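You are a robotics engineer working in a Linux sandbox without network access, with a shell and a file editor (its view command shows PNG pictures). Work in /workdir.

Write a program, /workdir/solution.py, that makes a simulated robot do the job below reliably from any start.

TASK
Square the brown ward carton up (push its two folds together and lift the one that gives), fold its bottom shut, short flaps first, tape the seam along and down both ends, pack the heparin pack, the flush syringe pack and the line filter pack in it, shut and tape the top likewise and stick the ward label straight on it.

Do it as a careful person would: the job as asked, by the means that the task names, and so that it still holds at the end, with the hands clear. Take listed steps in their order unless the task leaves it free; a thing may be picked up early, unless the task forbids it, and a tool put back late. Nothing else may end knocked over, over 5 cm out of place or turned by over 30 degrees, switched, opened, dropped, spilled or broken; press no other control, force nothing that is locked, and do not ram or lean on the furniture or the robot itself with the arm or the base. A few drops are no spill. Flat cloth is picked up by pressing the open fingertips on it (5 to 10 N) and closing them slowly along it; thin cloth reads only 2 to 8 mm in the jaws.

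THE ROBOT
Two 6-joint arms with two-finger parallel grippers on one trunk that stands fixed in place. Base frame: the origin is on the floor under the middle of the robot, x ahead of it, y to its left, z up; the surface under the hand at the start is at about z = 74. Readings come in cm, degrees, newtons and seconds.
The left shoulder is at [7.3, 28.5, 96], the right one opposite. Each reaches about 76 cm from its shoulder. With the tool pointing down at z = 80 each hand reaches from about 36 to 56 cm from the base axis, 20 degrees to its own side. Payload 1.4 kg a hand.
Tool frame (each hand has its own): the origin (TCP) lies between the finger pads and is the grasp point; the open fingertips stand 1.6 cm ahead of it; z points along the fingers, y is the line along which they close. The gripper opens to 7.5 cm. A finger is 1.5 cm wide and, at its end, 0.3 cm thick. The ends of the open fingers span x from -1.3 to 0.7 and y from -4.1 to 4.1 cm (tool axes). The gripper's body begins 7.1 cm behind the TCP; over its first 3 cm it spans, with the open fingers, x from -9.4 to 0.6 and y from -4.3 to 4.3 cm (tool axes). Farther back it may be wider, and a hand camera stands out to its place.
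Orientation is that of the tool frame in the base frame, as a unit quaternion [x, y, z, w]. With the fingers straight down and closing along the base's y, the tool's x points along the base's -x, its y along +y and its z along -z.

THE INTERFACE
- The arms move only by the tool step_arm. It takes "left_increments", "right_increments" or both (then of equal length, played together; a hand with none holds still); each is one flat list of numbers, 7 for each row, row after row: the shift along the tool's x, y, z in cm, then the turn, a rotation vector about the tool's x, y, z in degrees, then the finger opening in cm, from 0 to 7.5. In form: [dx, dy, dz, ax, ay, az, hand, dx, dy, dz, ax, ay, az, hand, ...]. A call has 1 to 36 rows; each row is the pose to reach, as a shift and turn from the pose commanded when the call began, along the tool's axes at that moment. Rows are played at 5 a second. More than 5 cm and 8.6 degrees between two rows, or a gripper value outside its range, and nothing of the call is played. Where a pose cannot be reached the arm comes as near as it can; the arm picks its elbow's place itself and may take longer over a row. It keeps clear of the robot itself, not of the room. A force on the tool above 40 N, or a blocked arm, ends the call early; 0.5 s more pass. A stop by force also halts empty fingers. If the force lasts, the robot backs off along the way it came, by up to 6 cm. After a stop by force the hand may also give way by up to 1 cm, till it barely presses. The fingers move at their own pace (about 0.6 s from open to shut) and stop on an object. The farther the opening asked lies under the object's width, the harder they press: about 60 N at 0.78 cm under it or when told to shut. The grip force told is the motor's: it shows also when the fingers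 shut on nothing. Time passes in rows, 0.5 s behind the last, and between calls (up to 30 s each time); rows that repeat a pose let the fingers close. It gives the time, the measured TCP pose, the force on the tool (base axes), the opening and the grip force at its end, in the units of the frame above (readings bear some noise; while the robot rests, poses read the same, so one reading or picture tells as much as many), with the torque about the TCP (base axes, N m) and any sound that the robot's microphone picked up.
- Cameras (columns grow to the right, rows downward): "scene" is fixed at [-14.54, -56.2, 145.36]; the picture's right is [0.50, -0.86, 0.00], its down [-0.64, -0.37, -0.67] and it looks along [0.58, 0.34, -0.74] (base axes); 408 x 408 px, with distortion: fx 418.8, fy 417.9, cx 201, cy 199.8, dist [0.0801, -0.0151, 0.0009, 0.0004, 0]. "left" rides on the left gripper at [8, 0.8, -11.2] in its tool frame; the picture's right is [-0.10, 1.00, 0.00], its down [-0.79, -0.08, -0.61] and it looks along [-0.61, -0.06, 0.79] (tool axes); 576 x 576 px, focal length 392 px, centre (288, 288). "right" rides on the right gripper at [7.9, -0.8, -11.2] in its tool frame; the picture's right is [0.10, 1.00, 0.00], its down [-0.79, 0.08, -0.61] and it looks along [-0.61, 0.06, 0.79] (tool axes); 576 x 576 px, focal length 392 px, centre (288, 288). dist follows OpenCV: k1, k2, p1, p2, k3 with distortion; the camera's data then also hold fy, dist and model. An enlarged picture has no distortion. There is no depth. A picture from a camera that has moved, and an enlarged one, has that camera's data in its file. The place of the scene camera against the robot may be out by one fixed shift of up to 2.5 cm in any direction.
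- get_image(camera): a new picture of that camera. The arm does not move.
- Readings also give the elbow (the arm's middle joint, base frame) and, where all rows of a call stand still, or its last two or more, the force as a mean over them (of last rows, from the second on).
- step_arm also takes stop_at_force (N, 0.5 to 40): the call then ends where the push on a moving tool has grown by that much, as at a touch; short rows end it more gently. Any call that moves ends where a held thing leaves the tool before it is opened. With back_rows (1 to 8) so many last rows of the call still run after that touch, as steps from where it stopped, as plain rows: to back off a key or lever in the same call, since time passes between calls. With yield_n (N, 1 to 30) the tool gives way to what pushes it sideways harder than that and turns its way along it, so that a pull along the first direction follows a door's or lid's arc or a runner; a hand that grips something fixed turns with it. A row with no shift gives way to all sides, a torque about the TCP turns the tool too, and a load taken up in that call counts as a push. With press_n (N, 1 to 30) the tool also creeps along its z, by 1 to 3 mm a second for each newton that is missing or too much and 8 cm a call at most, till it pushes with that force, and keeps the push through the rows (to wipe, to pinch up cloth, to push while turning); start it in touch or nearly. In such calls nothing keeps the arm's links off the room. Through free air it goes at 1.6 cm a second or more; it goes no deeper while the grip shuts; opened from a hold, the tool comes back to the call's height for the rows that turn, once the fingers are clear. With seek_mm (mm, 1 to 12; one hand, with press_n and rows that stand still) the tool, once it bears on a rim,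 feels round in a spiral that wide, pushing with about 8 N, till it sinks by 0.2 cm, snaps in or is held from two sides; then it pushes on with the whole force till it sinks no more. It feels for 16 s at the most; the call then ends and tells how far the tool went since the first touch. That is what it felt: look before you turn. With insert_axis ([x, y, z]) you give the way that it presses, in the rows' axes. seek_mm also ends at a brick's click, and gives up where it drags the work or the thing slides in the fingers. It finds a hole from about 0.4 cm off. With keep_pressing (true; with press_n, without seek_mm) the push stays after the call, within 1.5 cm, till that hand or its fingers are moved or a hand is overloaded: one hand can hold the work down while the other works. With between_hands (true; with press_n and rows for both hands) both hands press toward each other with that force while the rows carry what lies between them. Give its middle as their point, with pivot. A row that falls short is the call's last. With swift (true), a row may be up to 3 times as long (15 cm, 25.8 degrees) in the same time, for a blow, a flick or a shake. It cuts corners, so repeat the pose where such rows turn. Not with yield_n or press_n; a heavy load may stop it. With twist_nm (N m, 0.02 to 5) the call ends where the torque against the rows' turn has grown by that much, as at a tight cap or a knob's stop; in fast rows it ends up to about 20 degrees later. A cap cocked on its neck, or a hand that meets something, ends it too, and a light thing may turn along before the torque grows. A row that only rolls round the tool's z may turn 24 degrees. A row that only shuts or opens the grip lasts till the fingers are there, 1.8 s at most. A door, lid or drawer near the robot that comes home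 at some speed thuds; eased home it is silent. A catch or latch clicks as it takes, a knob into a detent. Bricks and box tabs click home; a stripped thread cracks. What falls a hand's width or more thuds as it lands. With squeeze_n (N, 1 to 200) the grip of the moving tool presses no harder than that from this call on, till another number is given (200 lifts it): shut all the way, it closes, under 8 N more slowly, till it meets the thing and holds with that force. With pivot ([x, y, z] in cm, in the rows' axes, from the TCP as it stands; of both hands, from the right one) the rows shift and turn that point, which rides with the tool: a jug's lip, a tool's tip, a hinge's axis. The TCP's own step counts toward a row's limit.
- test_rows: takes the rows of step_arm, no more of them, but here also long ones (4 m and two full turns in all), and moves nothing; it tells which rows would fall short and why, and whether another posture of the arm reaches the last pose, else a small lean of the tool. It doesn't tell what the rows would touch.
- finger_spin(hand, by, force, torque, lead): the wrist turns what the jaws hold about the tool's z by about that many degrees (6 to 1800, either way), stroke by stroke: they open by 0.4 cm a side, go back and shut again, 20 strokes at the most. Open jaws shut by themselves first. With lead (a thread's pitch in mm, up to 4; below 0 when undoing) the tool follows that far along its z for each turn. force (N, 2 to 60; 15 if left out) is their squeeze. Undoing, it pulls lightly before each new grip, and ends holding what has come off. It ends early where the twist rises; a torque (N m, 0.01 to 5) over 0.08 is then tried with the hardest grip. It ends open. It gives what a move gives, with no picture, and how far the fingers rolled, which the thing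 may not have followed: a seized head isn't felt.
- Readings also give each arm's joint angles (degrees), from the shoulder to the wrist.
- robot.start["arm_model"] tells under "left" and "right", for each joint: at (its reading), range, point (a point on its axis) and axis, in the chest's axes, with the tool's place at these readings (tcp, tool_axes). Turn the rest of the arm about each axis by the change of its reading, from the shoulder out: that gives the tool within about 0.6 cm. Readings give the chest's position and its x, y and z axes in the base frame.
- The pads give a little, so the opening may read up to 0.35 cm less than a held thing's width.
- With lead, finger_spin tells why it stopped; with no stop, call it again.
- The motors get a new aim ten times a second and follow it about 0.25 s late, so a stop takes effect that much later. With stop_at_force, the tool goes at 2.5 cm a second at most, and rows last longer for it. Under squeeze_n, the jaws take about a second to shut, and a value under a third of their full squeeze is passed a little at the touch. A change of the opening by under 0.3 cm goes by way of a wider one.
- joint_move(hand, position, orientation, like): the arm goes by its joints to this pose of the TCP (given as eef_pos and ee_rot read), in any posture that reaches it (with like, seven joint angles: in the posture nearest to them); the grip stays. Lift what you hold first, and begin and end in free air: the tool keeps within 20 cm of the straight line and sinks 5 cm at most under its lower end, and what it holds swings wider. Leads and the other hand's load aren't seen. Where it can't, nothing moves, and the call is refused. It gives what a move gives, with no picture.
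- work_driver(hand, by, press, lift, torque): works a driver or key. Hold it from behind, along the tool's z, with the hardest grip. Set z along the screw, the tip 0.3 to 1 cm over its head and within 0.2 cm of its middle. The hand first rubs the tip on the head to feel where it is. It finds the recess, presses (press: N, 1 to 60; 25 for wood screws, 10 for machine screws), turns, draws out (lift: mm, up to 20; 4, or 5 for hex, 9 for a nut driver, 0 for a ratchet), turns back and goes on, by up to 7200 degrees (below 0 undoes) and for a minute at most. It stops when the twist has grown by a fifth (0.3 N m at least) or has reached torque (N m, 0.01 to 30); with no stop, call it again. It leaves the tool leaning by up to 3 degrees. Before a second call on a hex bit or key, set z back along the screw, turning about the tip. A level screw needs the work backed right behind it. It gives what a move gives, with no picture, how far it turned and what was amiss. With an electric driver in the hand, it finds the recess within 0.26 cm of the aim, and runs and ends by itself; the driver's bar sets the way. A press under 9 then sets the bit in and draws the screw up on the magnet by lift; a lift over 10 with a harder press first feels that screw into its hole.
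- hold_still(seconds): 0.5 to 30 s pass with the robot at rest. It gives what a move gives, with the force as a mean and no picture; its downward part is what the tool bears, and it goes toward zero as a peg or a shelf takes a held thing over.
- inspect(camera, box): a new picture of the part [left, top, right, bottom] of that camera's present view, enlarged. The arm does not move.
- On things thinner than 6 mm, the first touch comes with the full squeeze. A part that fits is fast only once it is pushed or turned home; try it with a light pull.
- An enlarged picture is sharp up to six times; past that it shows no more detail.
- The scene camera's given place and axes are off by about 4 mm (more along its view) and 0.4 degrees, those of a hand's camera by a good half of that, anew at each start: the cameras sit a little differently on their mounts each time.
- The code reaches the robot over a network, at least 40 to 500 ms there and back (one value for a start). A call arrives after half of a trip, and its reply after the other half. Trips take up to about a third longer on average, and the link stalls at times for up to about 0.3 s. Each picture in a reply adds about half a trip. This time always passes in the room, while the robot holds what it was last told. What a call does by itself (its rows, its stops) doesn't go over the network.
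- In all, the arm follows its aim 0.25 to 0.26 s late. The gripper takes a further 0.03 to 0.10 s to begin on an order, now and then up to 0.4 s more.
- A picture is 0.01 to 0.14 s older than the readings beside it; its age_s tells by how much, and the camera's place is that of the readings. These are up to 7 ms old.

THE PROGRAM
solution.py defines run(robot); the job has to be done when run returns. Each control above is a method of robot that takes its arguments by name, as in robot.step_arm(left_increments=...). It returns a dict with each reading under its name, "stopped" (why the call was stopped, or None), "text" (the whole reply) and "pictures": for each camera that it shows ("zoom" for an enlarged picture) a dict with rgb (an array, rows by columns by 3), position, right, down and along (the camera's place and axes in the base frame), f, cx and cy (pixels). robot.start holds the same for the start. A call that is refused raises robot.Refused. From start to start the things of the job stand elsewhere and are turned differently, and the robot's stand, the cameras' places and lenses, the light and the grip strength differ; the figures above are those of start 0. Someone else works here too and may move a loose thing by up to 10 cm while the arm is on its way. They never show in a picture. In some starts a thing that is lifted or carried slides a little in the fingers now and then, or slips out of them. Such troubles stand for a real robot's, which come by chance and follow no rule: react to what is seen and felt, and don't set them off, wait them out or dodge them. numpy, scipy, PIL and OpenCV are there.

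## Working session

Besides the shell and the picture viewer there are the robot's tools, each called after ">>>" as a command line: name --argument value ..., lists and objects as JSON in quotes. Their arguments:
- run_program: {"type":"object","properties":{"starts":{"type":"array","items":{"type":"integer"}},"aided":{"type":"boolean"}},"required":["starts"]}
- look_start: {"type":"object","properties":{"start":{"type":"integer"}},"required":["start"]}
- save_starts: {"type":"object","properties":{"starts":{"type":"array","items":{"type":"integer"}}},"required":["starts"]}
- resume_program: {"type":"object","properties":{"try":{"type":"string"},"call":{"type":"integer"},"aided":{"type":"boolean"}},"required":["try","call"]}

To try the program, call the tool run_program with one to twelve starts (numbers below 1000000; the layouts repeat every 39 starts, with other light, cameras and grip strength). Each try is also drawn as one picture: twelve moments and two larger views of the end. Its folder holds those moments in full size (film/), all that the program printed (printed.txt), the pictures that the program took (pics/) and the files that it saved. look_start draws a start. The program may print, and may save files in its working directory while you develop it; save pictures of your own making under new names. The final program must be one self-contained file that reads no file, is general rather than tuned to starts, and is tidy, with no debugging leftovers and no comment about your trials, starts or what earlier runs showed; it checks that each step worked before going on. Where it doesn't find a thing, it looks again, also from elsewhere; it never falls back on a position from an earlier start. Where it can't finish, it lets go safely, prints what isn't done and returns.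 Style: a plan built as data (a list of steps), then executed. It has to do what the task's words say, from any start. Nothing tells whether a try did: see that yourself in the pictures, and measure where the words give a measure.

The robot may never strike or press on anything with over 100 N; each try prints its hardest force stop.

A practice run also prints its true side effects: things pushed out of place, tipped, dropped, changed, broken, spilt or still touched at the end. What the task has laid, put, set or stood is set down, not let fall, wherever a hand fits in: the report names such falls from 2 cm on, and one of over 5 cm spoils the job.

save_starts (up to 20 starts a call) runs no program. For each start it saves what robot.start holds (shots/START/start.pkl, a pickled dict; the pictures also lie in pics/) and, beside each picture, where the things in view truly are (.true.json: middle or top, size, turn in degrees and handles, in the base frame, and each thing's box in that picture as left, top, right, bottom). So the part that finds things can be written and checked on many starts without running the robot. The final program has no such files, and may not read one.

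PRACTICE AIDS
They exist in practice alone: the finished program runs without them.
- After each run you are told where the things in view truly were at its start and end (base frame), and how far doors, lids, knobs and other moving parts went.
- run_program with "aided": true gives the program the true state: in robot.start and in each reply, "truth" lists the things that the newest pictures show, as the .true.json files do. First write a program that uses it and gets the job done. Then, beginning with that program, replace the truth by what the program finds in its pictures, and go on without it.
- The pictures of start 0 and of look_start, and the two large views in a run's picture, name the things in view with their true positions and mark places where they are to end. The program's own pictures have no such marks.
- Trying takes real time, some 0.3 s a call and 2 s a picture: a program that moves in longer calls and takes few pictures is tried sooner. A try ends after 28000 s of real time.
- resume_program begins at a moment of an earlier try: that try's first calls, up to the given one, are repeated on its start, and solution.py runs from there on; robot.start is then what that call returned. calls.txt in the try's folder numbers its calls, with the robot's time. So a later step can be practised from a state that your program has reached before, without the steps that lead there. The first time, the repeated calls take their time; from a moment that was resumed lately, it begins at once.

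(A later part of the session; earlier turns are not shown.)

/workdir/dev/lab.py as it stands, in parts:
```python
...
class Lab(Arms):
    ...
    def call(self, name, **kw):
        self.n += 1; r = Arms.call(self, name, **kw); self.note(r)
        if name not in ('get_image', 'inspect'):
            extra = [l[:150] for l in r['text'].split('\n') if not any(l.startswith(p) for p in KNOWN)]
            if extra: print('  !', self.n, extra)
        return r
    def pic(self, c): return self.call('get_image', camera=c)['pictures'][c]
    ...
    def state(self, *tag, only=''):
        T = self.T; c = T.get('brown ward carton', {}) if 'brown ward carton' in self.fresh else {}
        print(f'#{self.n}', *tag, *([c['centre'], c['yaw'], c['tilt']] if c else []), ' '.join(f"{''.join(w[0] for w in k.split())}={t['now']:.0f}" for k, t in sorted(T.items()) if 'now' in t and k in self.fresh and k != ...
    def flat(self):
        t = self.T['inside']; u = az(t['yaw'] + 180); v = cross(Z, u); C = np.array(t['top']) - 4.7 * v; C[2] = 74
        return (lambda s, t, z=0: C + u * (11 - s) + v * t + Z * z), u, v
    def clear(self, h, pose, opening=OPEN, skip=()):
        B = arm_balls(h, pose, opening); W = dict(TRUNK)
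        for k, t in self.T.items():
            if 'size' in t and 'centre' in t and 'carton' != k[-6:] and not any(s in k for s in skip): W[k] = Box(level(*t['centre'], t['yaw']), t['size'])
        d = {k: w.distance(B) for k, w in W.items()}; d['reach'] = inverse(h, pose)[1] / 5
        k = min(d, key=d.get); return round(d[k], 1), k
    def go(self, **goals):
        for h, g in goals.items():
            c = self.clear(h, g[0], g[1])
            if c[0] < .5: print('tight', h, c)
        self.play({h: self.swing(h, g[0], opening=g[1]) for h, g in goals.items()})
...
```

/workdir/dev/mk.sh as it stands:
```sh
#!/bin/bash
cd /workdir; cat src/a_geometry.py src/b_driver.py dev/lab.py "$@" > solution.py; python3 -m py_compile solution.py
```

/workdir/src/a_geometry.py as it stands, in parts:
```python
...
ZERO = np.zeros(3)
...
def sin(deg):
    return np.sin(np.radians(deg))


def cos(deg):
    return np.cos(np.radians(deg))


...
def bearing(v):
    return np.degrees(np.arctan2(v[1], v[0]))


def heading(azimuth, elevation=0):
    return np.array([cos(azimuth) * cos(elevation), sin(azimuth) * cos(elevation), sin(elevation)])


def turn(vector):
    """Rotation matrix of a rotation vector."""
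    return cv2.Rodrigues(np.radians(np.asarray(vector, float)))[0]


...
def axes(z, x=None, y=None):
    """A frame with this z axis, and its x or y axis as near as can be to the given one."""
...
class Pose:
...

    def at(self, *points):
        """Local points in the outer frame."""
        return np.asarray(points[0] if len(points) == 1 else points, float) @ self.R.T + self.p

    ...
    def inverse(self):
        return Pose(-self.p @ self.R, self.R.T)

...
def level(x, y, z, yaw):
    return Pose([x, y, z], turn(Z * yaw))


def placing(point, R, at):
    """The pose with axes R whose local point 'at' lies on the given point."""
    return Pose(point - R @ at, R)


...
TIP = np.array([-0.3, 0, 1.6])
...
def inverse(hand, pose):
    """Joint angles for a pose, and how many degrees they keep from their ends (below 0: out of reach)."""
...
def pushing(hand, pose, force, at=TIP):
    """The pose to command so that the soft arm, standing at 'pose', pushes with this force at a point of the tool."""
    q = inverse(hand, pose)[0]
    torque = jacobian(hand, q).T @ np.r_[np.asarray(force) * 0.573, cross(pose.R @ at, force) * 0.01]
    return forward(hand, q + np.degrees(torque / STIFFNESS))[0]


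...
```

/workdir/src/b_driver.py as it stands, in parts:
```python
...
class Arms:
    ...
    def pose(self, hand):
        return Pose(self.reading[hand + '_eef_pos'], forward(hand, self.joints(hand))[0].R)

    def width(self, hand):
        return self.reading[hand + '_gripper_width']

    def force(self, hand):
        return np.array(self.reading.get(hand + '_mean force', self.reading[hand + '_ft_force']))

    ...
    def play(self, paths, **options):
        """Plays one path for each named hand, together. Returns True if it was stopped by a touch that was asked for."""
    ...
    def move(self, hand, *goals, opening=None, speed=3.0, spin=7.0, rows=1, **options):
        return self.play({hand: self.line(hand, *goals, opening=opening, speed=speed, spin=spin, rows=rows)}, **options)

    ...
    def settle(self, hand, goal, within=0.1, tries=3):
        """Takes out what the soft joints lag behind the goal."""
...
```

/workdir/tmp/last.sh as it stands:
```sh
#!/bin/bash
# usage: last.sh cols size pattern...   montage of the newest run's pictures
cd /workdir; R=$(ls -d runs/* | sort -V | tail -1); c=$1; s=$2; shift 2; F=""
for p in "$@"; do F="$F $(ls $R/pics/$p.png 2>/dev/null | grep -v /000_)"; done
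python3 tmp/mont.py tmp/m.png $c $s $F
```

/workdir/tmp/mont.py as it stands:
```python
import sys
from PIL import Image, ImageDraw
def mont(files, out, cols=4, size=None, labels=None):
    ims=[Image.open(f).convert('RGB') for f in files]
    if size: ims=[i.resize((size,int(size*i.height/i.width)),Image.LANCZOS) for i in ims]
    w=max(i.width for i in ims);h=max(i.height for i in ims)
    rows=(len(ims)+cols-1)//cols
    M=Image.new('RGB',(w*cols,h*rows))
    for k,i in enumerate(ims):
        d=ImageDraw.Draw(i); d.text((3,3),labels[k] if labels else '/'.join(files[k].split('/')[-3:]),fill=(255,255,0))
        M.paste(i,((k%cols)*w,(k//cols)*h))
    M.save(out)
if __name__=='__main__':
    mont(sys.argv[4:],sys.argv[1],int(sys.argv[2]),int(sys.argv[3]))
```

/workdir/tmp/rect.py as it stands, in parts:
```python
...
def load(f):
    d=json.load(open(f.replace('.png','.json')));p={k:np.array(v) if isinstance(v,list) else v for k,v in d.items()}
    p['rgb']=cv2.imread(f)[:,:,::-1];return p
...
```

View /workdir/tmp/m.png

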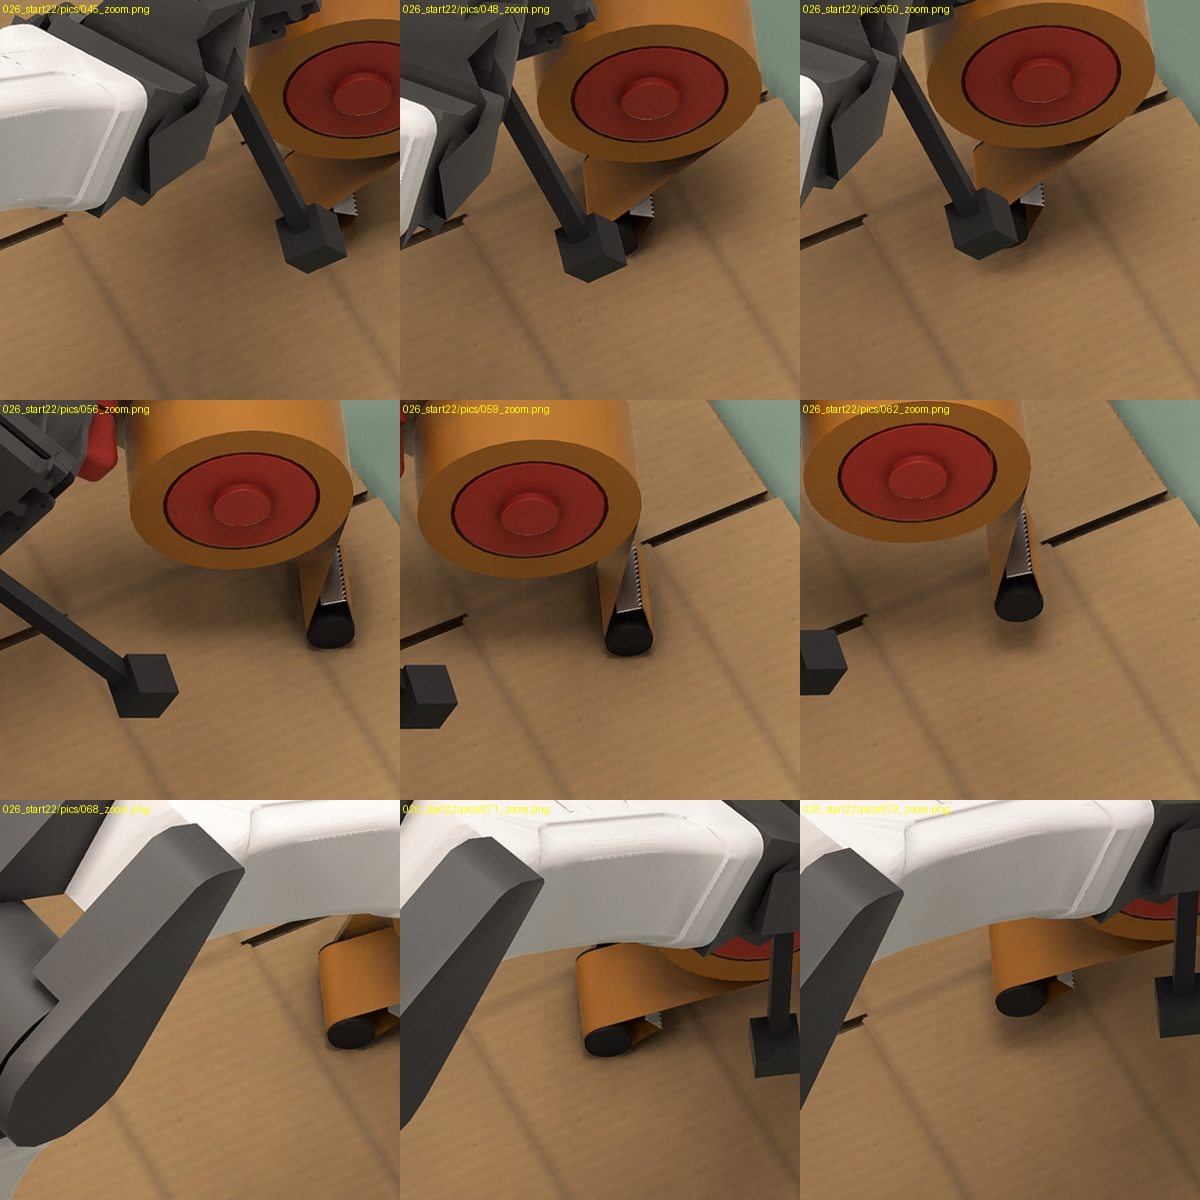

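```bash
cd /workdir; cat tmp/lay.py | head -30; python3 - <<'E'
import pickle,numpy as np
L=pickle.load(open('tmp/lay.pkl','rb'))
from collections import Counter
print(Counter(k for s in (L.values() if isinstance(L,dict) else L) for k in s))
E
```

```text
import json,glob,numpy as np,cv2,pickle
L={}
for s in range(39):
    T={}
    for f in glob.glob(f'shots/{s}/pics/*.true.json'):
        for t in json.load(open(f))['things']: T[t['name'].replace('brown ward carton ','')]=t
    L[s]=T
pickle.dump(L,open('tmp/lay.pkl','wb'))
def az(a): return np.array([np.cos(np.radians(a)),np.sin(np.radians(a))])
S=1.75
def px(p): return (int(105-p[1]*S-25),int(175-p[0]*S-20))
tiles=[]
for s,T in L.items():
    im=np.full((185,215,3),255,np.uint8)
    def box(c,sz,yaw,col):
        a,b=az(yaw)*sz[0]/2,az(yaw+90)*sz[1]/2;c=np.array(c[:2])
        cv2.polylines(im,[np.array([px(c+i*a+j*b) for i,j in((1,1),(1,-1),(-1,-1),(-1,1))])],True,col,1,cv2.LINE_AA)
    box((4.25,0),(24.5,86),0,(90,90,90))
    for y in(30,-30): cv2.circle(im,px((6,y)),3,(0,0,0),-1); cv2.circle(im,px((6,y)),int(50*S),(220,220,220),1)
    for n,t in T.items():
        if n=='brown ward carton':
            u=az(t['yaw']+180);box(np.array(t['centre'][:2])-7.5*u,(37,25.2),t['yaw'],(0,90,170))
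        elif 'size' in t and 'centre' in t and 'yaw' in t:
            col={'heparin pack':(255,0,0),'flush syringe pack':(0,160,0),'line filter pack':(0,0,255),'ward label':(0,0,0)}.get(n,(200,0,200))
            box(t['centre'],t['size'],t['yaw'],col)
    cv2.putText(im,str(s),(2,12),0,.45,(0,0,0));cv2.rectangle(im,(0,0),(214,184),(0,0,0))
    tiles.append(im)
tiles.append(tiles[0]*0)
cv2.imwrite('tmp/m.png',np.vstack([np.hstack(tiles[i:i+8]) for i in range(0,40,8)]))
import collections
Counter({'heparin pack': 39, 'inside': 39, 'flush syringe pack': 39, 'line filter pack': 39, 'ward label': 39, 'back wall': 39, 'left wall': 39, 'back top flap': 39, 'back bottom flap': 39, 'front top flap': 39, 'front bottom flap': 39, 'left bottom flap': 39, 'left top flap': 37, 'brown ward carton': 30, 'red tape gun': 26, 'carton leaflet': 20, 'right wall': 13, 'right top flap': 10, 'right bottom flap': 9, 'label feeder': 4})
```

```bash
cd /workdir; cat > tmp/plan.py <<'E'
import pickle,numpy as np,cv2,sys
L=pickle.load(open('tmp/lay.pkl','rb'))
def az(a): return np.array([np.cos(np.radians(a)),np.sin(np.radians(a))])
S=1.9
def px(p): return (int(80-p[1]*S),int(180-p[0]*S))
tiles=[]
for s,T in L.items():
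    im=np.full((200,230,3),255,np.uint8)
    def box(c,sz,yaw,col):
        a,b=az(yaw)*sz[0]/2,az(yaw+90)*sz[1]/2;c=np.array(c[:2])
        cv2.polylines(im,[np.array([px(c+i*a+j*b) for i,j in((1,1),(1,-1),(-1,-1),(-1,1))])],True,col,1,cv2.LINE_AA)
    box((4.25,0),(24.5,86),0,(90,90,90))
    for y in(30,-30): cv2.circle(im,px((6,y)),3,(0,0,0),-1); cv2.circle(im,px((6,y)),int(50*S),(220,220,220),1)
    t=T['inside']; u=az(t['yaw']+180); v=az(t['yaw']+270); C=np.array(t['top'][:2])-4.7*v-7.5*u
    box(C,(37,25.2),t['yaw'],(0,90,170))
    for n,t in T.items():
        if n!='brown ward carton' and 'size' in t and 'centre' in t and 'yaw' in t:
            col={'heparin pack':(255,0,0),'flush syringe pack':(0,160,0),'line filter pack':(0,0,255),'ward label':(0,0,0)}.get(n,(200,0,200))
            box(t['centre'],t['size'],t['yaw'],col)
    cv2.putText(im,str(s),(2,12),0,.45,(0,0,0));cv2.rectangle(im,(0,0),(229,199),(0,0,0))
    tiles.append(im)
tiles.append(tiles[0]*0)
cv2.imwrite('tmp/m.png',np.vstack([np.hstack(tiles[i:i+8]) for i in range(0,40,8)]))
E
python3 tmp/plan.py
```

```text
(no output)
```

View /workdir/tmp/m.png

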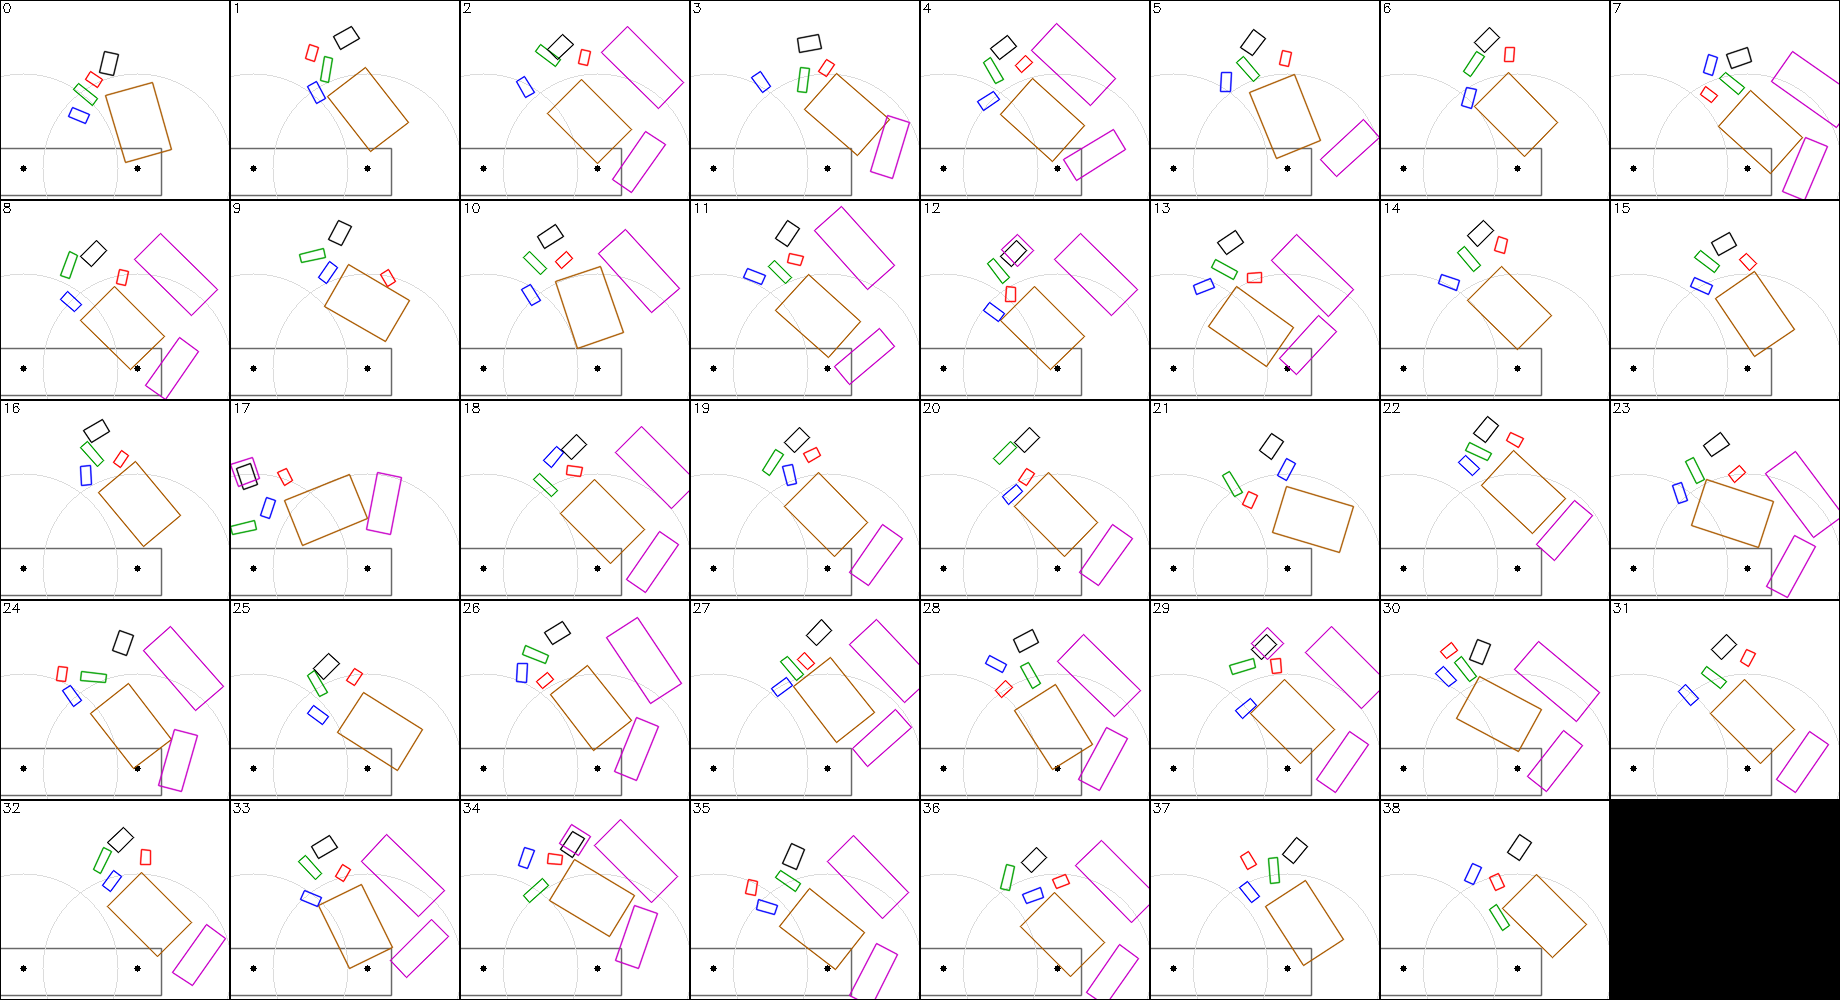

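```bash
cd /workdir; cat > dev/s1.py <<'E'
SP=11.5; SK=15
def trial(b):
    at,u,v=b.flat()
    a0=bearing(-v)-SK; d=az(a0); R=axes(az(a0,-20),x=az(a0+90)); A=np.array([-.3,-3.95,1.6])
    tip=lambda: b.pose('left').at(A)
    P=at(SP,12.6)-d*1.5; G=lambda P: placing(P,R,A)
    print(b.clear('left',G(P)))
    b.go(left=(G(P+Z*12),7.5),right=(Pose([30,-45,96],axes(-Z,x=-X)),0))
    b.move('left',G(P+Z*1.2),speed=2)
    b.move('left',G(P-Z*.4),rows=5); z0=tip()[2]
    b.move('left',G(P+Z*1.5))
    P[2]=z0+.42; b.settle('left',G(P),.05)
    for k,x in enumerate((.7,1.3,1.9,2.6,3.3,4)):
        b.move('left',b.command['left']+(d*(x-(tip()-P)@d)-Z*(tip()[2]-P[2])*.5),rows=3)
        if k in (1,3,5): b.pic('left'); b.state(tip()-P,b.force('left'))
    for k in range(1,7):
        b.move('left',b.command['left']-R[:,1]*.25,opening=7.5*(1-k/6),rows=2,squeeze_n=20)
    b.move('left',b.command['left'],rows=4,squeeze_n=200);b.pic('left');b.state('pinched',b.width('left'))
    GR=Pose([15-SP,12.6-.9,0],axes(az(-90-SK),x=X))    # tool in the left wall's frame
    W0=level(0,0,0,50); W0=placing(np.array([44,-6,96.]),W0.R,GR.p)
    b.move('left',b.command['left']+Z*8,speed=1.5); b.pic('left'); b.state('up')
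    b.move('left',W0@GR,speed=2); b.pic('left'); b.pic('scene'); b.state('air',b.reading['left_ft_torque'],W0.at(7.5,0,0))
    print(b.T['left wall']['centre'],b.T['back wall']['centre'],W0.at(-11,0,0))
    S=W0.at(-19,4,0); RR=axes(az(30,-60),x=-Z)
    b.go(right=(placing(S+Z*6,RR,TIP),0)); b.move('right',placing(S,RR,TIP),speed=1.5); b.pic('right')
    for th in (20,45,70,90,110):
        b.move('left',(W0@Pose(ZERO,turn(Y*th)))@GR,spin=5); b.pic('scene'); b.state(th,b.reading['left_ft_torque'],b.force('right'))
    b.pic('left');b.pic('right')
    b.move('left',(W0@Pose(ZERO,turn(Y*75)))@GR,spin=5); b.move('right',b.command['right']+Z*4-W0.R[:,0]*8); b.pic('scene'); b.pic('left'); b.state('relaxed')
    b.call('hold_still',seconds=15); b.pic('left'); b.state('15 s')
E
dev/mk.sh dev/s1.py; python3 dev/dry.py 22
```

```text
Traceback (most recent call last):
  File "/workdir/dev/dry.py", line 34, in <module>
    with contextlib.redirect_stdout(io.StringIO() if len(sys.argv)<3 else sys.stdout): run(f)
                                                                                       ~~~^^^
  File "<string>", line 339, in run
  File "<string>", line 383, in trial
TypeError: unsupported operand type(s) for -: 'Pose' and 'float'
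```

```bash
cd /workdir; python3 - <<'E'
s=open('src/a_geometry.py').read()
s=s.replace("""    def at(self, *points):""","""    def __sub__(self, shift):
        return Pose(self.p - shift, self.R)

    def at(self, *points):""")
open('src/a_geometry.py','w').write(s)
E
dev/mk.sh dev/s1.py; python3 dev/dry.py 22
```

```text
call 33: l reach -1.3
call 35: l reach -2.4
call 37: l reach -2.6
call 39: l reach -2.6
call 43: l reach -2.6 48 calls
```

```bash
cd /workdir; python3 - <<'E'
exec(open('src/a_geometry.py').read())
np.set_printoptions(precision=0,suppress=True,linewidth=200)
# margin for radial tool: rows pitch, cols distance, for roll 0 and 90
for z in (80,88,96,102):
  for roll in (0,90):
    print('z',z,'roll',roll,' r=',list(range(25,80,5)))
    for pitch in (0,15,30,45,60,75,90):
        R=axes(heading(0,-pitch),x=heading(0,-pitch-90))@turn(Z*roll)
        print('   ',pitch,np.array([inverse('left',Pose([6+r,30,z],R))[1] for r in range(25,80,5)]).clip(-1,99).astype(int))
print(inverse('left',Pose([58,30,96],axes(X,x=-Z))))
E
```

```text
z 80 roll 0  r= [25, 30, 35, 40, 45, 50, 55, 60, 65, 70, 75]
    0 [-1 -1 -1 -1 -1 -1 -1  8 18 30 10]
    15 [-1 -1 -1 -1  6 15 24 33 43 42  3]
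    30 [-1  2 13 25 37 46 54 62 57 17 -1]
    45 [ 3 14 25 37 50 64 73 58 18 -1 -1]
    60 [18 29 41 53 68 71 50 10 -1 -1 -1]
    75 [33 45 58 59 52 38  0 -1 -1 -1 -1]
    90 [48 49 43 35 24 -1 -1 -1 -1 -1 -1]
z 80 roll 90  r= [25, 30, 35, 40, 45, 50, 55, 60, 65, 70, 75]
    0 [-1 -1 -1 -1 -1 -1 -1  4 16 28  0]
    15 [-1 -1 -1 -1 -1  7 17 27 29 29  5]
    30 [-1 -1  7 18 28 31 31 30 30 30 -1]
    45 [-1  7 18 30 33 32 32 31 31  3 -1]
    60 [ 9 20 31 34 33 33 32 32  1 -1 -1]
    75 [23 34 35 34 33 33 32 -1 -1 -1 -1]
    90 [37 36 35 34 33 21 -1 -1 -1 -1 -1]
z 88 roll 0  r= [25, 30, 35, 40, 45, 50, 55, 60, 65, 70, 75]
    0 [-1 -1 -1 -1 -1  1  9 18 27 37 20]
    15 [-1 -1  6 17 27 32 38 46 54 45  5]
    30 [ 1  8 18 28 40 53 67 75 52 12 -1]
    45 [15 23 33 44 56 70 78 46  8 -1 -1]
    60 [29 38 49 61 62 56 35 -1 -1 -1 -1]
    75 [43 49 47 43 37 22 -1 -1 -1 -1 -1]
    90 [35 32 27 20  7 -1 -1 -1 -1 -1 -1]
z 88 roll 90  r= [25, 30, 35, 40, 45, 50, 55, 60, 65, 70, 75]
    0 [-1 -1 -1 -1 -1 -1  3 12 22 28 14]
    15 [-1 -1 -1  5 14 22 29 29 29 29 13]
    30 [-1  0 11 22 32 31 31 30 30 30 -1]
    45 [ 6 14 23 34 33 32 32 31 31 -1 -1]
    60 [20 28 36 34 33 33 32 29 -1 -1 -1]
    75 [34 37 35 34 33 33 17 -1 -1 -1 -1]
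    90 [36 34 31 26 18  3 -1 -1 -1 -1 -1]
z 96 roll 0  r= [25, 30, 35, 40, 45, 50, 55, 60, 65, 70, 75]
    0 [-1 -1  3 13 16 20 25 31 38 48 19]
    15 [ 4  8 15 24 35 46 55 60 67 36 -1]
    30 [18 22 30 39 49 61 75 73 35 -1 -1]
    45 [31 38 46 56 67 67 61 25 -1 -1 -1]
    60 [44 48 49 48 45 39 10 -1 -1 -1 -1]
    75 [30 31 29 26 19 -1 -1 -1 -1 -1 -1]
    90 [16 14 10  1 -1 -1 -1 -1 -1 -1 -1]
z 96 roll 90  r= [25, 30, 35, 40, 45, 50, 55, 60, 65, 70, 75]
    0 [-1 -1 -1 -1  2  9 16 24 28 28 19]
    15 [-1  0  8 18 29 29 29 29 29 29 10]
    30 [ 9 13 20 29 32 31 31 30 30 21 -1]
    45 [23 28 35 34 33 32 32 31 19 -1 -1]
    60 [36 37 36 34 33 33 32  7 -1 -1 -1]
    75 [30 33 33 31 27 19 -1 -1 -1 -1 -1]
    90 [17 16 14  9  0 -1 -1 -1 -1 -1 -1]
z 102 roll 0  r= [25, 30, 35, 40, 45, 50, 55, 60, 65, 70, 75]
    0 [ 4  6 11 20 30 35 38 43 49 51 12]
    15 [18 20 26 33 43 54 66 72 60 22 -1]
    30 [32 35 42 50 59 71 78 52 17 -1 -1]
    45 [45 51 55 57 56 53 36  2 -1 -1 -1]
    60 [31 34 35 34 31 18 -1 -1 -1 -1 -1]
    75 [17 17 16 11  0 -1 -1 -1 -1 -1 -1]
    90 [ 3  0 -1 -1 -1 -1 -1 -1 -1 -1 -1]
z 102 roll 90  r= [25, 30, 35, 40, 45, 50, 55, 60, 65, 70, 75]
    0 [-1 -1  6 16 21 24 28 28 28 28 16]
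    15 [ 9 11 17 25 30 29 29 29 29 29  1]
    30 [23 26 31 32 32 31 31 30 30  7 -1]
    45 [36 37 35 34 33 32 32 31  0 -1 -1]
    60 [31 36 36 34 33 33 19 -1 -1 -1 -1]
    75 [17 19 20 17 12  0 -1 -1 -1 -1 -1]
    90 [ 3  2  0 -1 -1 -1 -1 -1 -1 -1 -1]
(array([ -0.,  23., 132., -66.,  90.,  -0.]), np.float64(22.3040263886965))
```

```bash
cd /workdir; sed -i 's/W0=level(0,0,0,50); W0=placing(np.array(\[44,-6,96.\]),W0.R,GR.p)/W0=placing(np.array([44,-6,102.]),turn(Z*50)@turn(X*12),GR.p)/; s/az(30,-60)/az(30,-50)/' dev/s1.py; dev/mk.sh dev/s1.py; python3 dev/dry.py 22
```

```text
dry run clean 48 calls
```

>>> run_program --starts '[22]' --aided true

```text
start 22: the program ran to its end; ended at 75 s after 50 calls; force stops 0; side effects: none; picture: runs/027_start22/film.png
truly, at the start (base frame, cm): brown ward carton middle [51.3, -27.7, 74.2], turned -133.0 degrees; heparin pack middle [60.4, -4.8, 76.1], turned -135.0 degrees; brown ward carton inside top [47.9, -24.5, 81.8], turned -133.0 degrees; flush syringe pack middle [67.6, -9.9, 75.8], turned -116.0 degrees; line filter pack middle [73.7, -28.7, 76.0], turned 63.0 degrees; ward label middle [79.2, -13.8, 81.5], turned -128.0 degrees; brown ward carton back bottom flap middle [34.4, -32.4, 75.1], turned to 0.0 degrees (shut 90.0, open 0.0); brown ward carton back wall middle [41.1, -38.7, 75.1], turned to 178.0 degrees (shut 90.0, open 0.0); brown ward carton front bottom flap middle [44.6, -21.5, 74.2], turned to 0.0 degrees (shut 90.0, open 0.0); brown ward carton left bottom flap middle [47.3, -19.2, 74.8], turned to 0.0 degrees (shut 90.0, open 0.0); red tape gun middle [26.2, -54.9, 76.9], turned -41.0 degrees; brown ward carton back top flap middle [47.7, -44.9, 75.1], turned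 to 0.0 degrees (shut 90.0, open 0.0); brown ward carton left wall middle [53.7, -25.2, 74.8], turned to 2.0 degrees (shut 90.0, open 0.0); brown ward carton front top flap middle [58.0, -34.0, 74.2], turned to 0.0 degrees (shut 90.0, open 0.0); brown ward carton left top flap middle [60.1, -31.1, 74.8], turned to 0.0 degrees (shut 90.0, open 0.0)
truly, at the end (base frame, cm): heparin pack middle [60.4, -4.8, 76.1], turned -135.0 degrees; brown ward carton inside top [49.3, -26.8, 81.8], turned -137.0 degrees; flush syringe pack middle [67.6, -9.9, 75.8], turned -116.0 degrees; line filter pack middle [73.7, -28.7, 76.0], turned 63.0 degrees; ward label middle [79.2, -13.8, 81.5], turned -128.0 degrees; brown ward carton left bottom flap middle [49.1, -21.4, 74.9], turned to -1.0 degrees (shut 90.0, open 0.0); brown ward carton front bottom flap middle [46.3, -23.6, 74.2], turned to 0.0 degrees (shut 90.0, open 0.0); brown ward carton back bottom flap middle [35.4, -33.8, 75.1], turned to 0.0 degrees (shut 90.0, open 0.0); brown ward carton back wall middle [41.6, -40.5, 75.1], turned to 178.0 degrees (shut 90.0, open 0.0); brown ward carton left wall middle [55.1, -27.8, 74.8], turned to 2.0 degrees (shut 90.0, open 0.0); red tape gun middle [26.2, -54.9, 76.9], turned -41.0 degrees; brown ward carton back top flap middle [47.9, -47.1, 75.1], turned to 0.0 degrees (shut 90.0, open 0.0); brown ward carton left top flap middle [61.1, -34.2, 74.8], turned to 0.0 degrees (shut 90.0, open 0.0); brown ward carton front top flap middle [58.8, -36.9, 74.2], turned to 0.1 degrees (shut 90.0, open 0.0)
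truly, parts that move: brown ward carton back bottom flap turns from 90 (shut) to 0 (open) degrees: 0 at the start, 0 to 0 on the way, 0 at the end; brown ward carton back wall turns from 90 (shut) to 0 (open) degrees: 178 at the start, 178 to 178 on the way, 178 at the end; brown ward carton front bottom flap turns from 90 (shut) to 0 (open) degrees: 0 at the start, 0 to 0 on the way, 0 at the end; brown ward carton left bottom flap turns from 90 (shut) to 0 (open) degrees: 0 at the start, -1.1 to 0.4 on the way, -1 at the end; brown ward carton back top flap turns from 90 (shut) to 0 (open) degrees: 0 at the start, 0 to 0 on the way, 0 at the end; brown ward carton left wall turns from 90 (shut) to 0 (open) degrees: 2 at the start, 2 to 2 on the way, 2 at the end; brown ward carton front top flap turns from 90 (shut) to 0 (open) degrees: 0 at the start, 0 to 0.1 on the way, 0.1 at the end; brown ward carton left top flap turns from 90 (shut) to 0 (open) degrees: 0 at the start, 0 to 0 on the way, 0 at the end
(np.float64(4.0), 'crossbar')
#10 [ 0.68 -1.05  0.07] [-1.3  0.6  0.9] lw=2
#13 [ 1.37 -2.16  0.05] [-1.8  1.4  0.8] lw=2
#16 [ 2.05 -3.39  0.05] [-1.3  1.8  0.9] lw=2
#24 pinched 0.0 lbf=-1 lw=2
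#26 up [52.6, -30.2, 74.2] -137.0 0 lbf=-1 lw=2
#29 air [-0.01, -0.03, 0.01] [ 55.34 -10.29  99.57] [52.6, -30.2, 74.2] -137.0 0 lbf=-1 lw=2
[55.1, -27.8, 74.8] [41.6, -40.5, 75.1] [ 43.45 -24.46  99.57]
#34 20 [0.01, 0.02, 0.03] [-0.6  0.   1.1] [52.6, -30.2, 74.2] -137.0 0 lbf=-1 lw=2
#36 45 [0.03, 0.03, 0.04] [ 1.1 -1.1  0.2] [52.6, -30.2, 74.2] -137.0 0 lbf=-1 lw=2
#38 70 [-0.01, -0.01, -0.02] [ 0.6 -0.5  0.3] [52.6, -30.2, 74.2] -137.0 0 lbf=-1 lw=2
#40 90 [0.03, 0.0, 0.02] [0.3 0.2 0.4] [52.6, -30.2, 74.2] -137.0 0 lbf=-1 lw=2
#42 110 [0.01, 0.01, 0.02] [ 0.7 -0.1  0.5] [52.6, -30.2, 74.2] -137.0 0 lbf=-1 lw=2
#48 relaxed lbf=-1 lw=2
#50 15 s lbf=-1 lw=2
```

```bash
cd /workdir; tmp/last.sh 6 300 '*'
```

```text
(no output)
```

View /workdir/tmp/m.png

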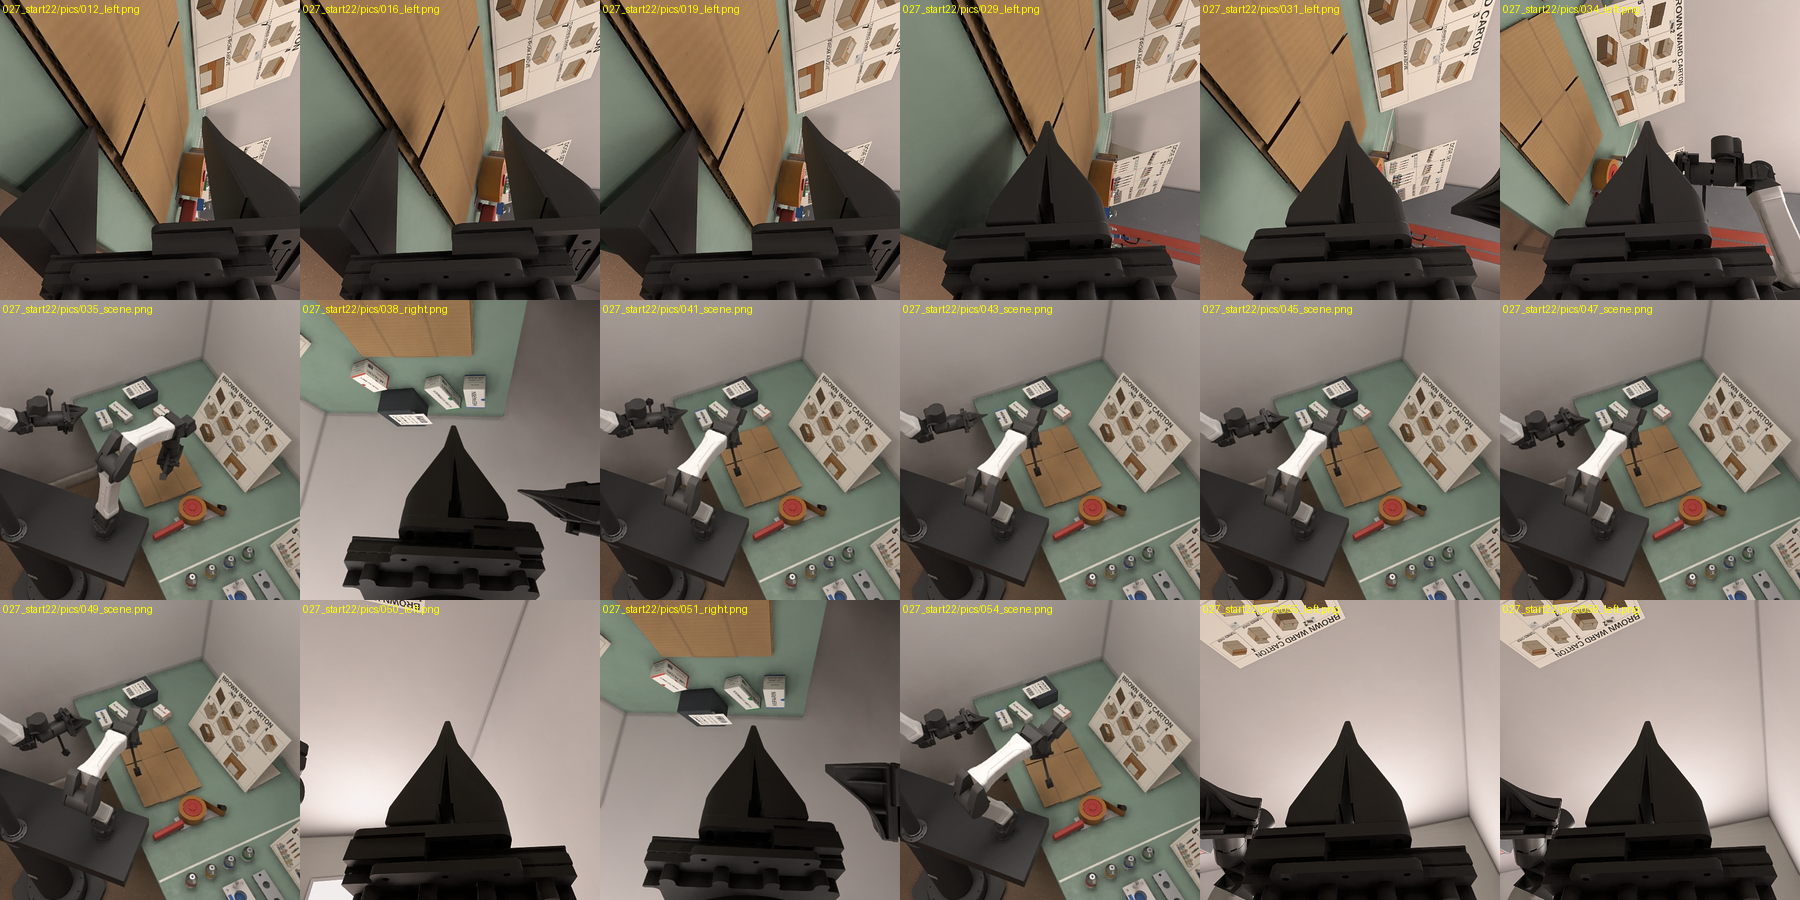

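```bash
cd /workdir; python3 - <<'E'
s=open('dev/s1.py').read()
s=s.replace("right=(Pose([30,-45,96],axes(-Z,x=-X)),0))","right=(placing(S+Z*10,RP,TIP),7.5))\n    b.move('right',placing(S+Z*1,RP,TIP),speed=2); b.move('right',pushing('right',placing(S,RP,TIP),-Z*12),rows=3); print(b.force('right'))")
s=s.replace("    print(b.clear","    S=at(17,-3,1); RP=axes(-Z,x=v)\n    print(b.clear")
s=s.replace("-Z*(tip()[2]-P[2])*.5","-Z*(tip()[2]-P[2]-.1*max(0,x-1.9))*.5")
s=s.replace("    for k in range(1,7):","    b.move('right',b.command['right']+(Z*14-u*8),opening=0)\n    for k in range(1,7):")
s=s.replace("b.state('pinched',b.width('left'))","b.state('pinched',b.width('left'))\n    if b.width('left')<.1 and hasattr(b.robot,'joint_move'): return")
open('dev/s1.py','w').write(s)
E
dev/mk.sh dev/s1.py; python3 dev/dry.py 22
```

```text
dry run clean 51 calls
```

>>> run_program --starts '[22]' --aided true

```text
start 22: the program ran to its end; ended at 37 s after 27 calls; force stops 0; side effects: none; picture: runs/028_start22/film.png
truly, at the start (base frame, cm): brown ward carton middle [51.3, -27.7, 74.2], turned -133.0 degrees; heparin pack middle [60.4, -4.8, 76.1], turned -135.0 degrees; brown ward carton inside top [47.9, -24.5, 81.8], turned -133.0 degrees; flush syringe pack middle [67.6, -9.9, 75.8], turned -116.0 degrees; line filter pack middle [73.7, -28.7, 76.0], turned 63.0 degrees; ward label middle [79.2, -13.8, 81.5], turned -128.0 degrees; brown ward carton back bottom flap middle [34.4, -32.4, 75.1], turned to 0.0 degrees (shut 90.0, open 0.0); brown ward carton back wall middle [41.1, -38.7, 75.1], turned to 178.0 degrees (shut 90.0, open 0.0); brown ward carton front bottom flap middle [44.6, -21.5, 74.2], turned to 0.0 degrees (shut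 90.0, open 0.0); brown ward carton left bottom flap middle [47.3, -19.2, 74.8], turned to 0.0 degrees (shut 90.0, open 0.0); red tape gun middle [26.2, -54.9, 76.9], turned -41.0 degrees; brown ward carton back top flap middle [47.7, -44.9, 75.1], turned to 0.0 degrees (shut 90.0, open 0.0); brown ward carton left wall middle [53.7, -25.2, 74.8], turned to 2.0 degrees (shut 90.0, open 0.0); brown ward carton front top flap middle [58.0, -34.0, 74.2], turned to 0.0 degrees (shut 90.0, open 0.0); brown ward carton left top flap middle [60.1, -31.1, 74.8], turned to 0.0 degrees (shut 90.0, open 0.0)
truly, at the end (base frame, cm): heparin pack middle [60.4, -4.8, 76.1], turned -135.0 degrees; brown ward carton inside top [49.6, -27.2, 81.8], turned -135.0 degrees; flush syringe pack middle [67.6, -9.9, 75.8], turned -116.0 degrees; line filter pack middle [73.7, -28.7, 76.0], turned 63.0 degrees; ward label middle [79.2, -13.8, 81.5], turned -128.0 degrees; brown ward carton front bottom flap middle [46.5, -24.0, 74.2], turned to 0.1 degrees (shut 90.0, open 0.0); brown ward carton left bottom flap middle [49.2, -21.8, 74.9], turned to -1.2 degrees (shut 90.0, open 0.0); brown ward carton left wall middle [55.4, -28.0, 74.8], turned to 2.0 degrees (shut 90.0, open 0.0); brown ward carton back wall middle [42.3, -41.1, 75.1], turned to 178.0 degrees (shut 90.0, open 0.0); brown ward carton back bottom flap middle [35.8, -34.6, 75.1], turned to 0.0 degrees (shut 90.0, open 0.0); brown ward carton back top flap middle [48.7, -47.5, 75.1], turned to 0.0 degrees (shut 90.0, open 0.0); brown ward carton front top flap middle [59.3, -37.0, 74.2], turned to 0.2 degrees (shut 90.0, open 0.0); brown ward carton left top flap middle [61.6, -34.2, 74.8], turned to 0.0 degrees (shut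 90.0, open 0.0); red tape gun middle [26.2, -54.9, 76.9], turned -41.0 degrees; carton leaflet middle [67.0, -64.3, 87.3], turned -129.0 degrees; label feeder middle [81.2, -15.4, 77.7], turned -128.0 degrees
truly, parts that move: brown ward carton back bottom flap turns from 90 (shut) to 0 (open) degrees: 0 at the start, 0 to 0 on the way, 0 at the end; brown ward carton back wall turns from 90 (shut) to 0 (open) degrees: 178 at the start, 178 to 178 on the way, 178 at the end; brown ward carton front bottom flap turns from 90 (shut) to 0 (open) degrees: 0 at the start, 0 to 0.1 on the way, 0.1 at the end; brown ward carton left bottom flap turns from 90 (shut) to 0 (open) degrees: 0 at the start, -1.7 to 0.4 on the way, -1.2 at the end; brown ward carton back top flap turns from 90 (shut) to 0 (open) degrees: 0 at the start, 0 to 0 on the way, 0 at the end; brown ward carton left wall turns from 90 (shut) to 0 (open) degrees: 2 at the start, 2 to 2 on the way, 2 at the end; brown ward carton front top flap turns from 90 (shut) to 0 (open) degrees: 0 at the start, 0 to 0.2 on the way, 0.2 at the end; brown ward carton left top flap turns from 90 (shut) to 0 (open) degrees: 0 at the start, 0 to 0 on the way, 0 at the end
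(np.float64(4.0), 'crossbar')
[-0.5 -1.7 12.3]
#12 [ 0.69 -1.1   0.19] [-0.8 -0.1  0.6] lw=2
#15 [ 1.68 -1.93  0.03] [-7.9 10.3  6.2] lw=2
#18 [ 2.69 -2.91  0.05] [-9.6 12.7  8.7] [53.2, -29.2, 74.2] -134.0 0 lw=2
#27 pinched 0.01 lbf=-1 lw=2
```

```bash
cd /workdir; tmp/last.sh 6 300 '*'
```

```text
(no output)
```

View /workdir/tmp/m.png

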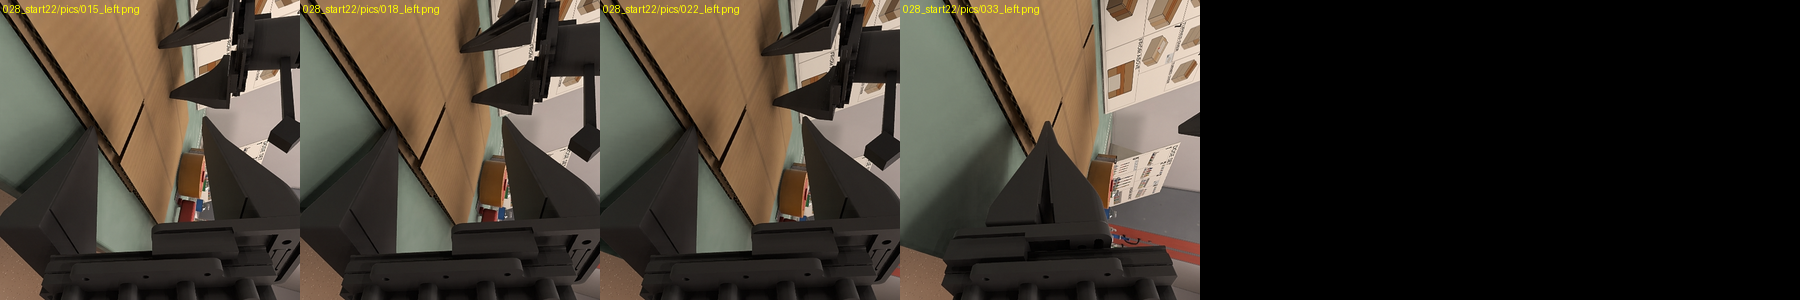

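```bash
cd /workdir; cat > dev/s2.py <<'E'
SP=11.5; SK=8; PI=48
def trial(b):
    at,u,v=b.flat()
    a0=bearing(-v)-SK; d=az(a0); R=axes(az(a0,-PI),x=az(a0+90)); A=np.array([-.3,-3.75,1.6])
    tip=lambda: b.pose('left').at(A)
    P=at(SP,14.1); G=lambda P: placing(P,R,A)
    S=at(22,-5,1); RP=axes(-Z,x=v)
    b.go(left=(G(P+Z*12),7.5),right=(placing(S+Z*10,RP,TIP),7.5))
    b.move('right',placing(S+Z*1,RP,TIP),speed=2); b.move('right',pushing('right',placing(S,RP,TIP),-Z*12),rows=3)
    b.move('left',G(P+Z*1.2),speed=2)
    b.move('left',G(P-Z*.5),rows=5); z0=tip()[2]; print(z0,b.force('left'))
    b.move('left',G(P+Z*1.5))
    P[2]=z0+.38; b.settle('left',G(P),.05); off=b.command['left'].p-b.pose('left').p
    b.move('left',b.command['left']-v*2.2,speed=.5); b.pic('left'); b.state(tip()-P,b.force('left'))
    H=P-v*8.8
    for ph,r in ((8,6.5),(20,6),(35,5.2),(48,4.4)):
        b.move('left',G(H+r*(v*cos(ph)+Z*sin(ph)))+off,speed=.4); b.pic('left'); b.state(ph,b.force('left'))
    p0=b.command['left']
    b.play({'left':[(p0-R[:,1]*3.6*k/8,7.5*(1-k/8)) for k in range(1,9)]},squeeze_n=20)
    b.move('left',b.command['left'],rows=4,squeeze_n=200);b.pic('left');b.state('pinched',b.width('left'))
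    if b.width('left')<.1 and hasattr(b.robot,'joint_move'): return
    b.move('right',b.command['right']+(Z*14-u*12),opening=0)
    FL=Pose([15-SP,5.3,0],turn(X*25)); GR=FL@Pose([0,6,0],axes(az(-90-SK),x=X))    # tool in the left wall's frame
    W0=placing(np.array([44,-6,104.]),turn(Z*50)@turn(X*10),GR.p)
    b.move('left',b.command['left']+Z*8,speed=1.5); b.pic('left'); b.state('up')
    b.move('left',W0@GR,speed=2); b.pic('left'); b.pic('scene'); b.state('air',b.reading['left_ft_torque'])
    print(b.T['left wall']['centre'],W0.at(7.5,0,0),b.T['back wall']['centre'],W0.at(-11,0,0))
    S=W0.at(-18,3,0); RR=axes(az(30,-50),x=-Z)
    b.go(right=(placing(S+Z*6,RR,TIP),0)); b.move('right',placing(S,RR,TIP),speed=1.5); b.pic('right')
    for th in (20,45,70,90,110):
        b.move('left',(W0@Pose(ZERO,turn(Y*th)))@GR,spin=5); b.pic('scene'); b.state(th,b.reading['left_ft_torque'],b.force('right'))
    b.pic('left');b.pic('right')
    b.move('left',(W0@Pose(ZERO,turn(Y*75)))@GR,spin=5); b.move('right',b.command['right']+Z*4-W0.R[:,0]*8); b.pic('scene'); b.pic('left'); b.state('relaxed')
    b.call('hold_still',seconds=15); b.pic('left'); b.state('15 s')
E
dev/mk.sh dev/s2.py; python3 dev/dry.py 22
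```

```text
call 5: l table -0.2 47 calls
```

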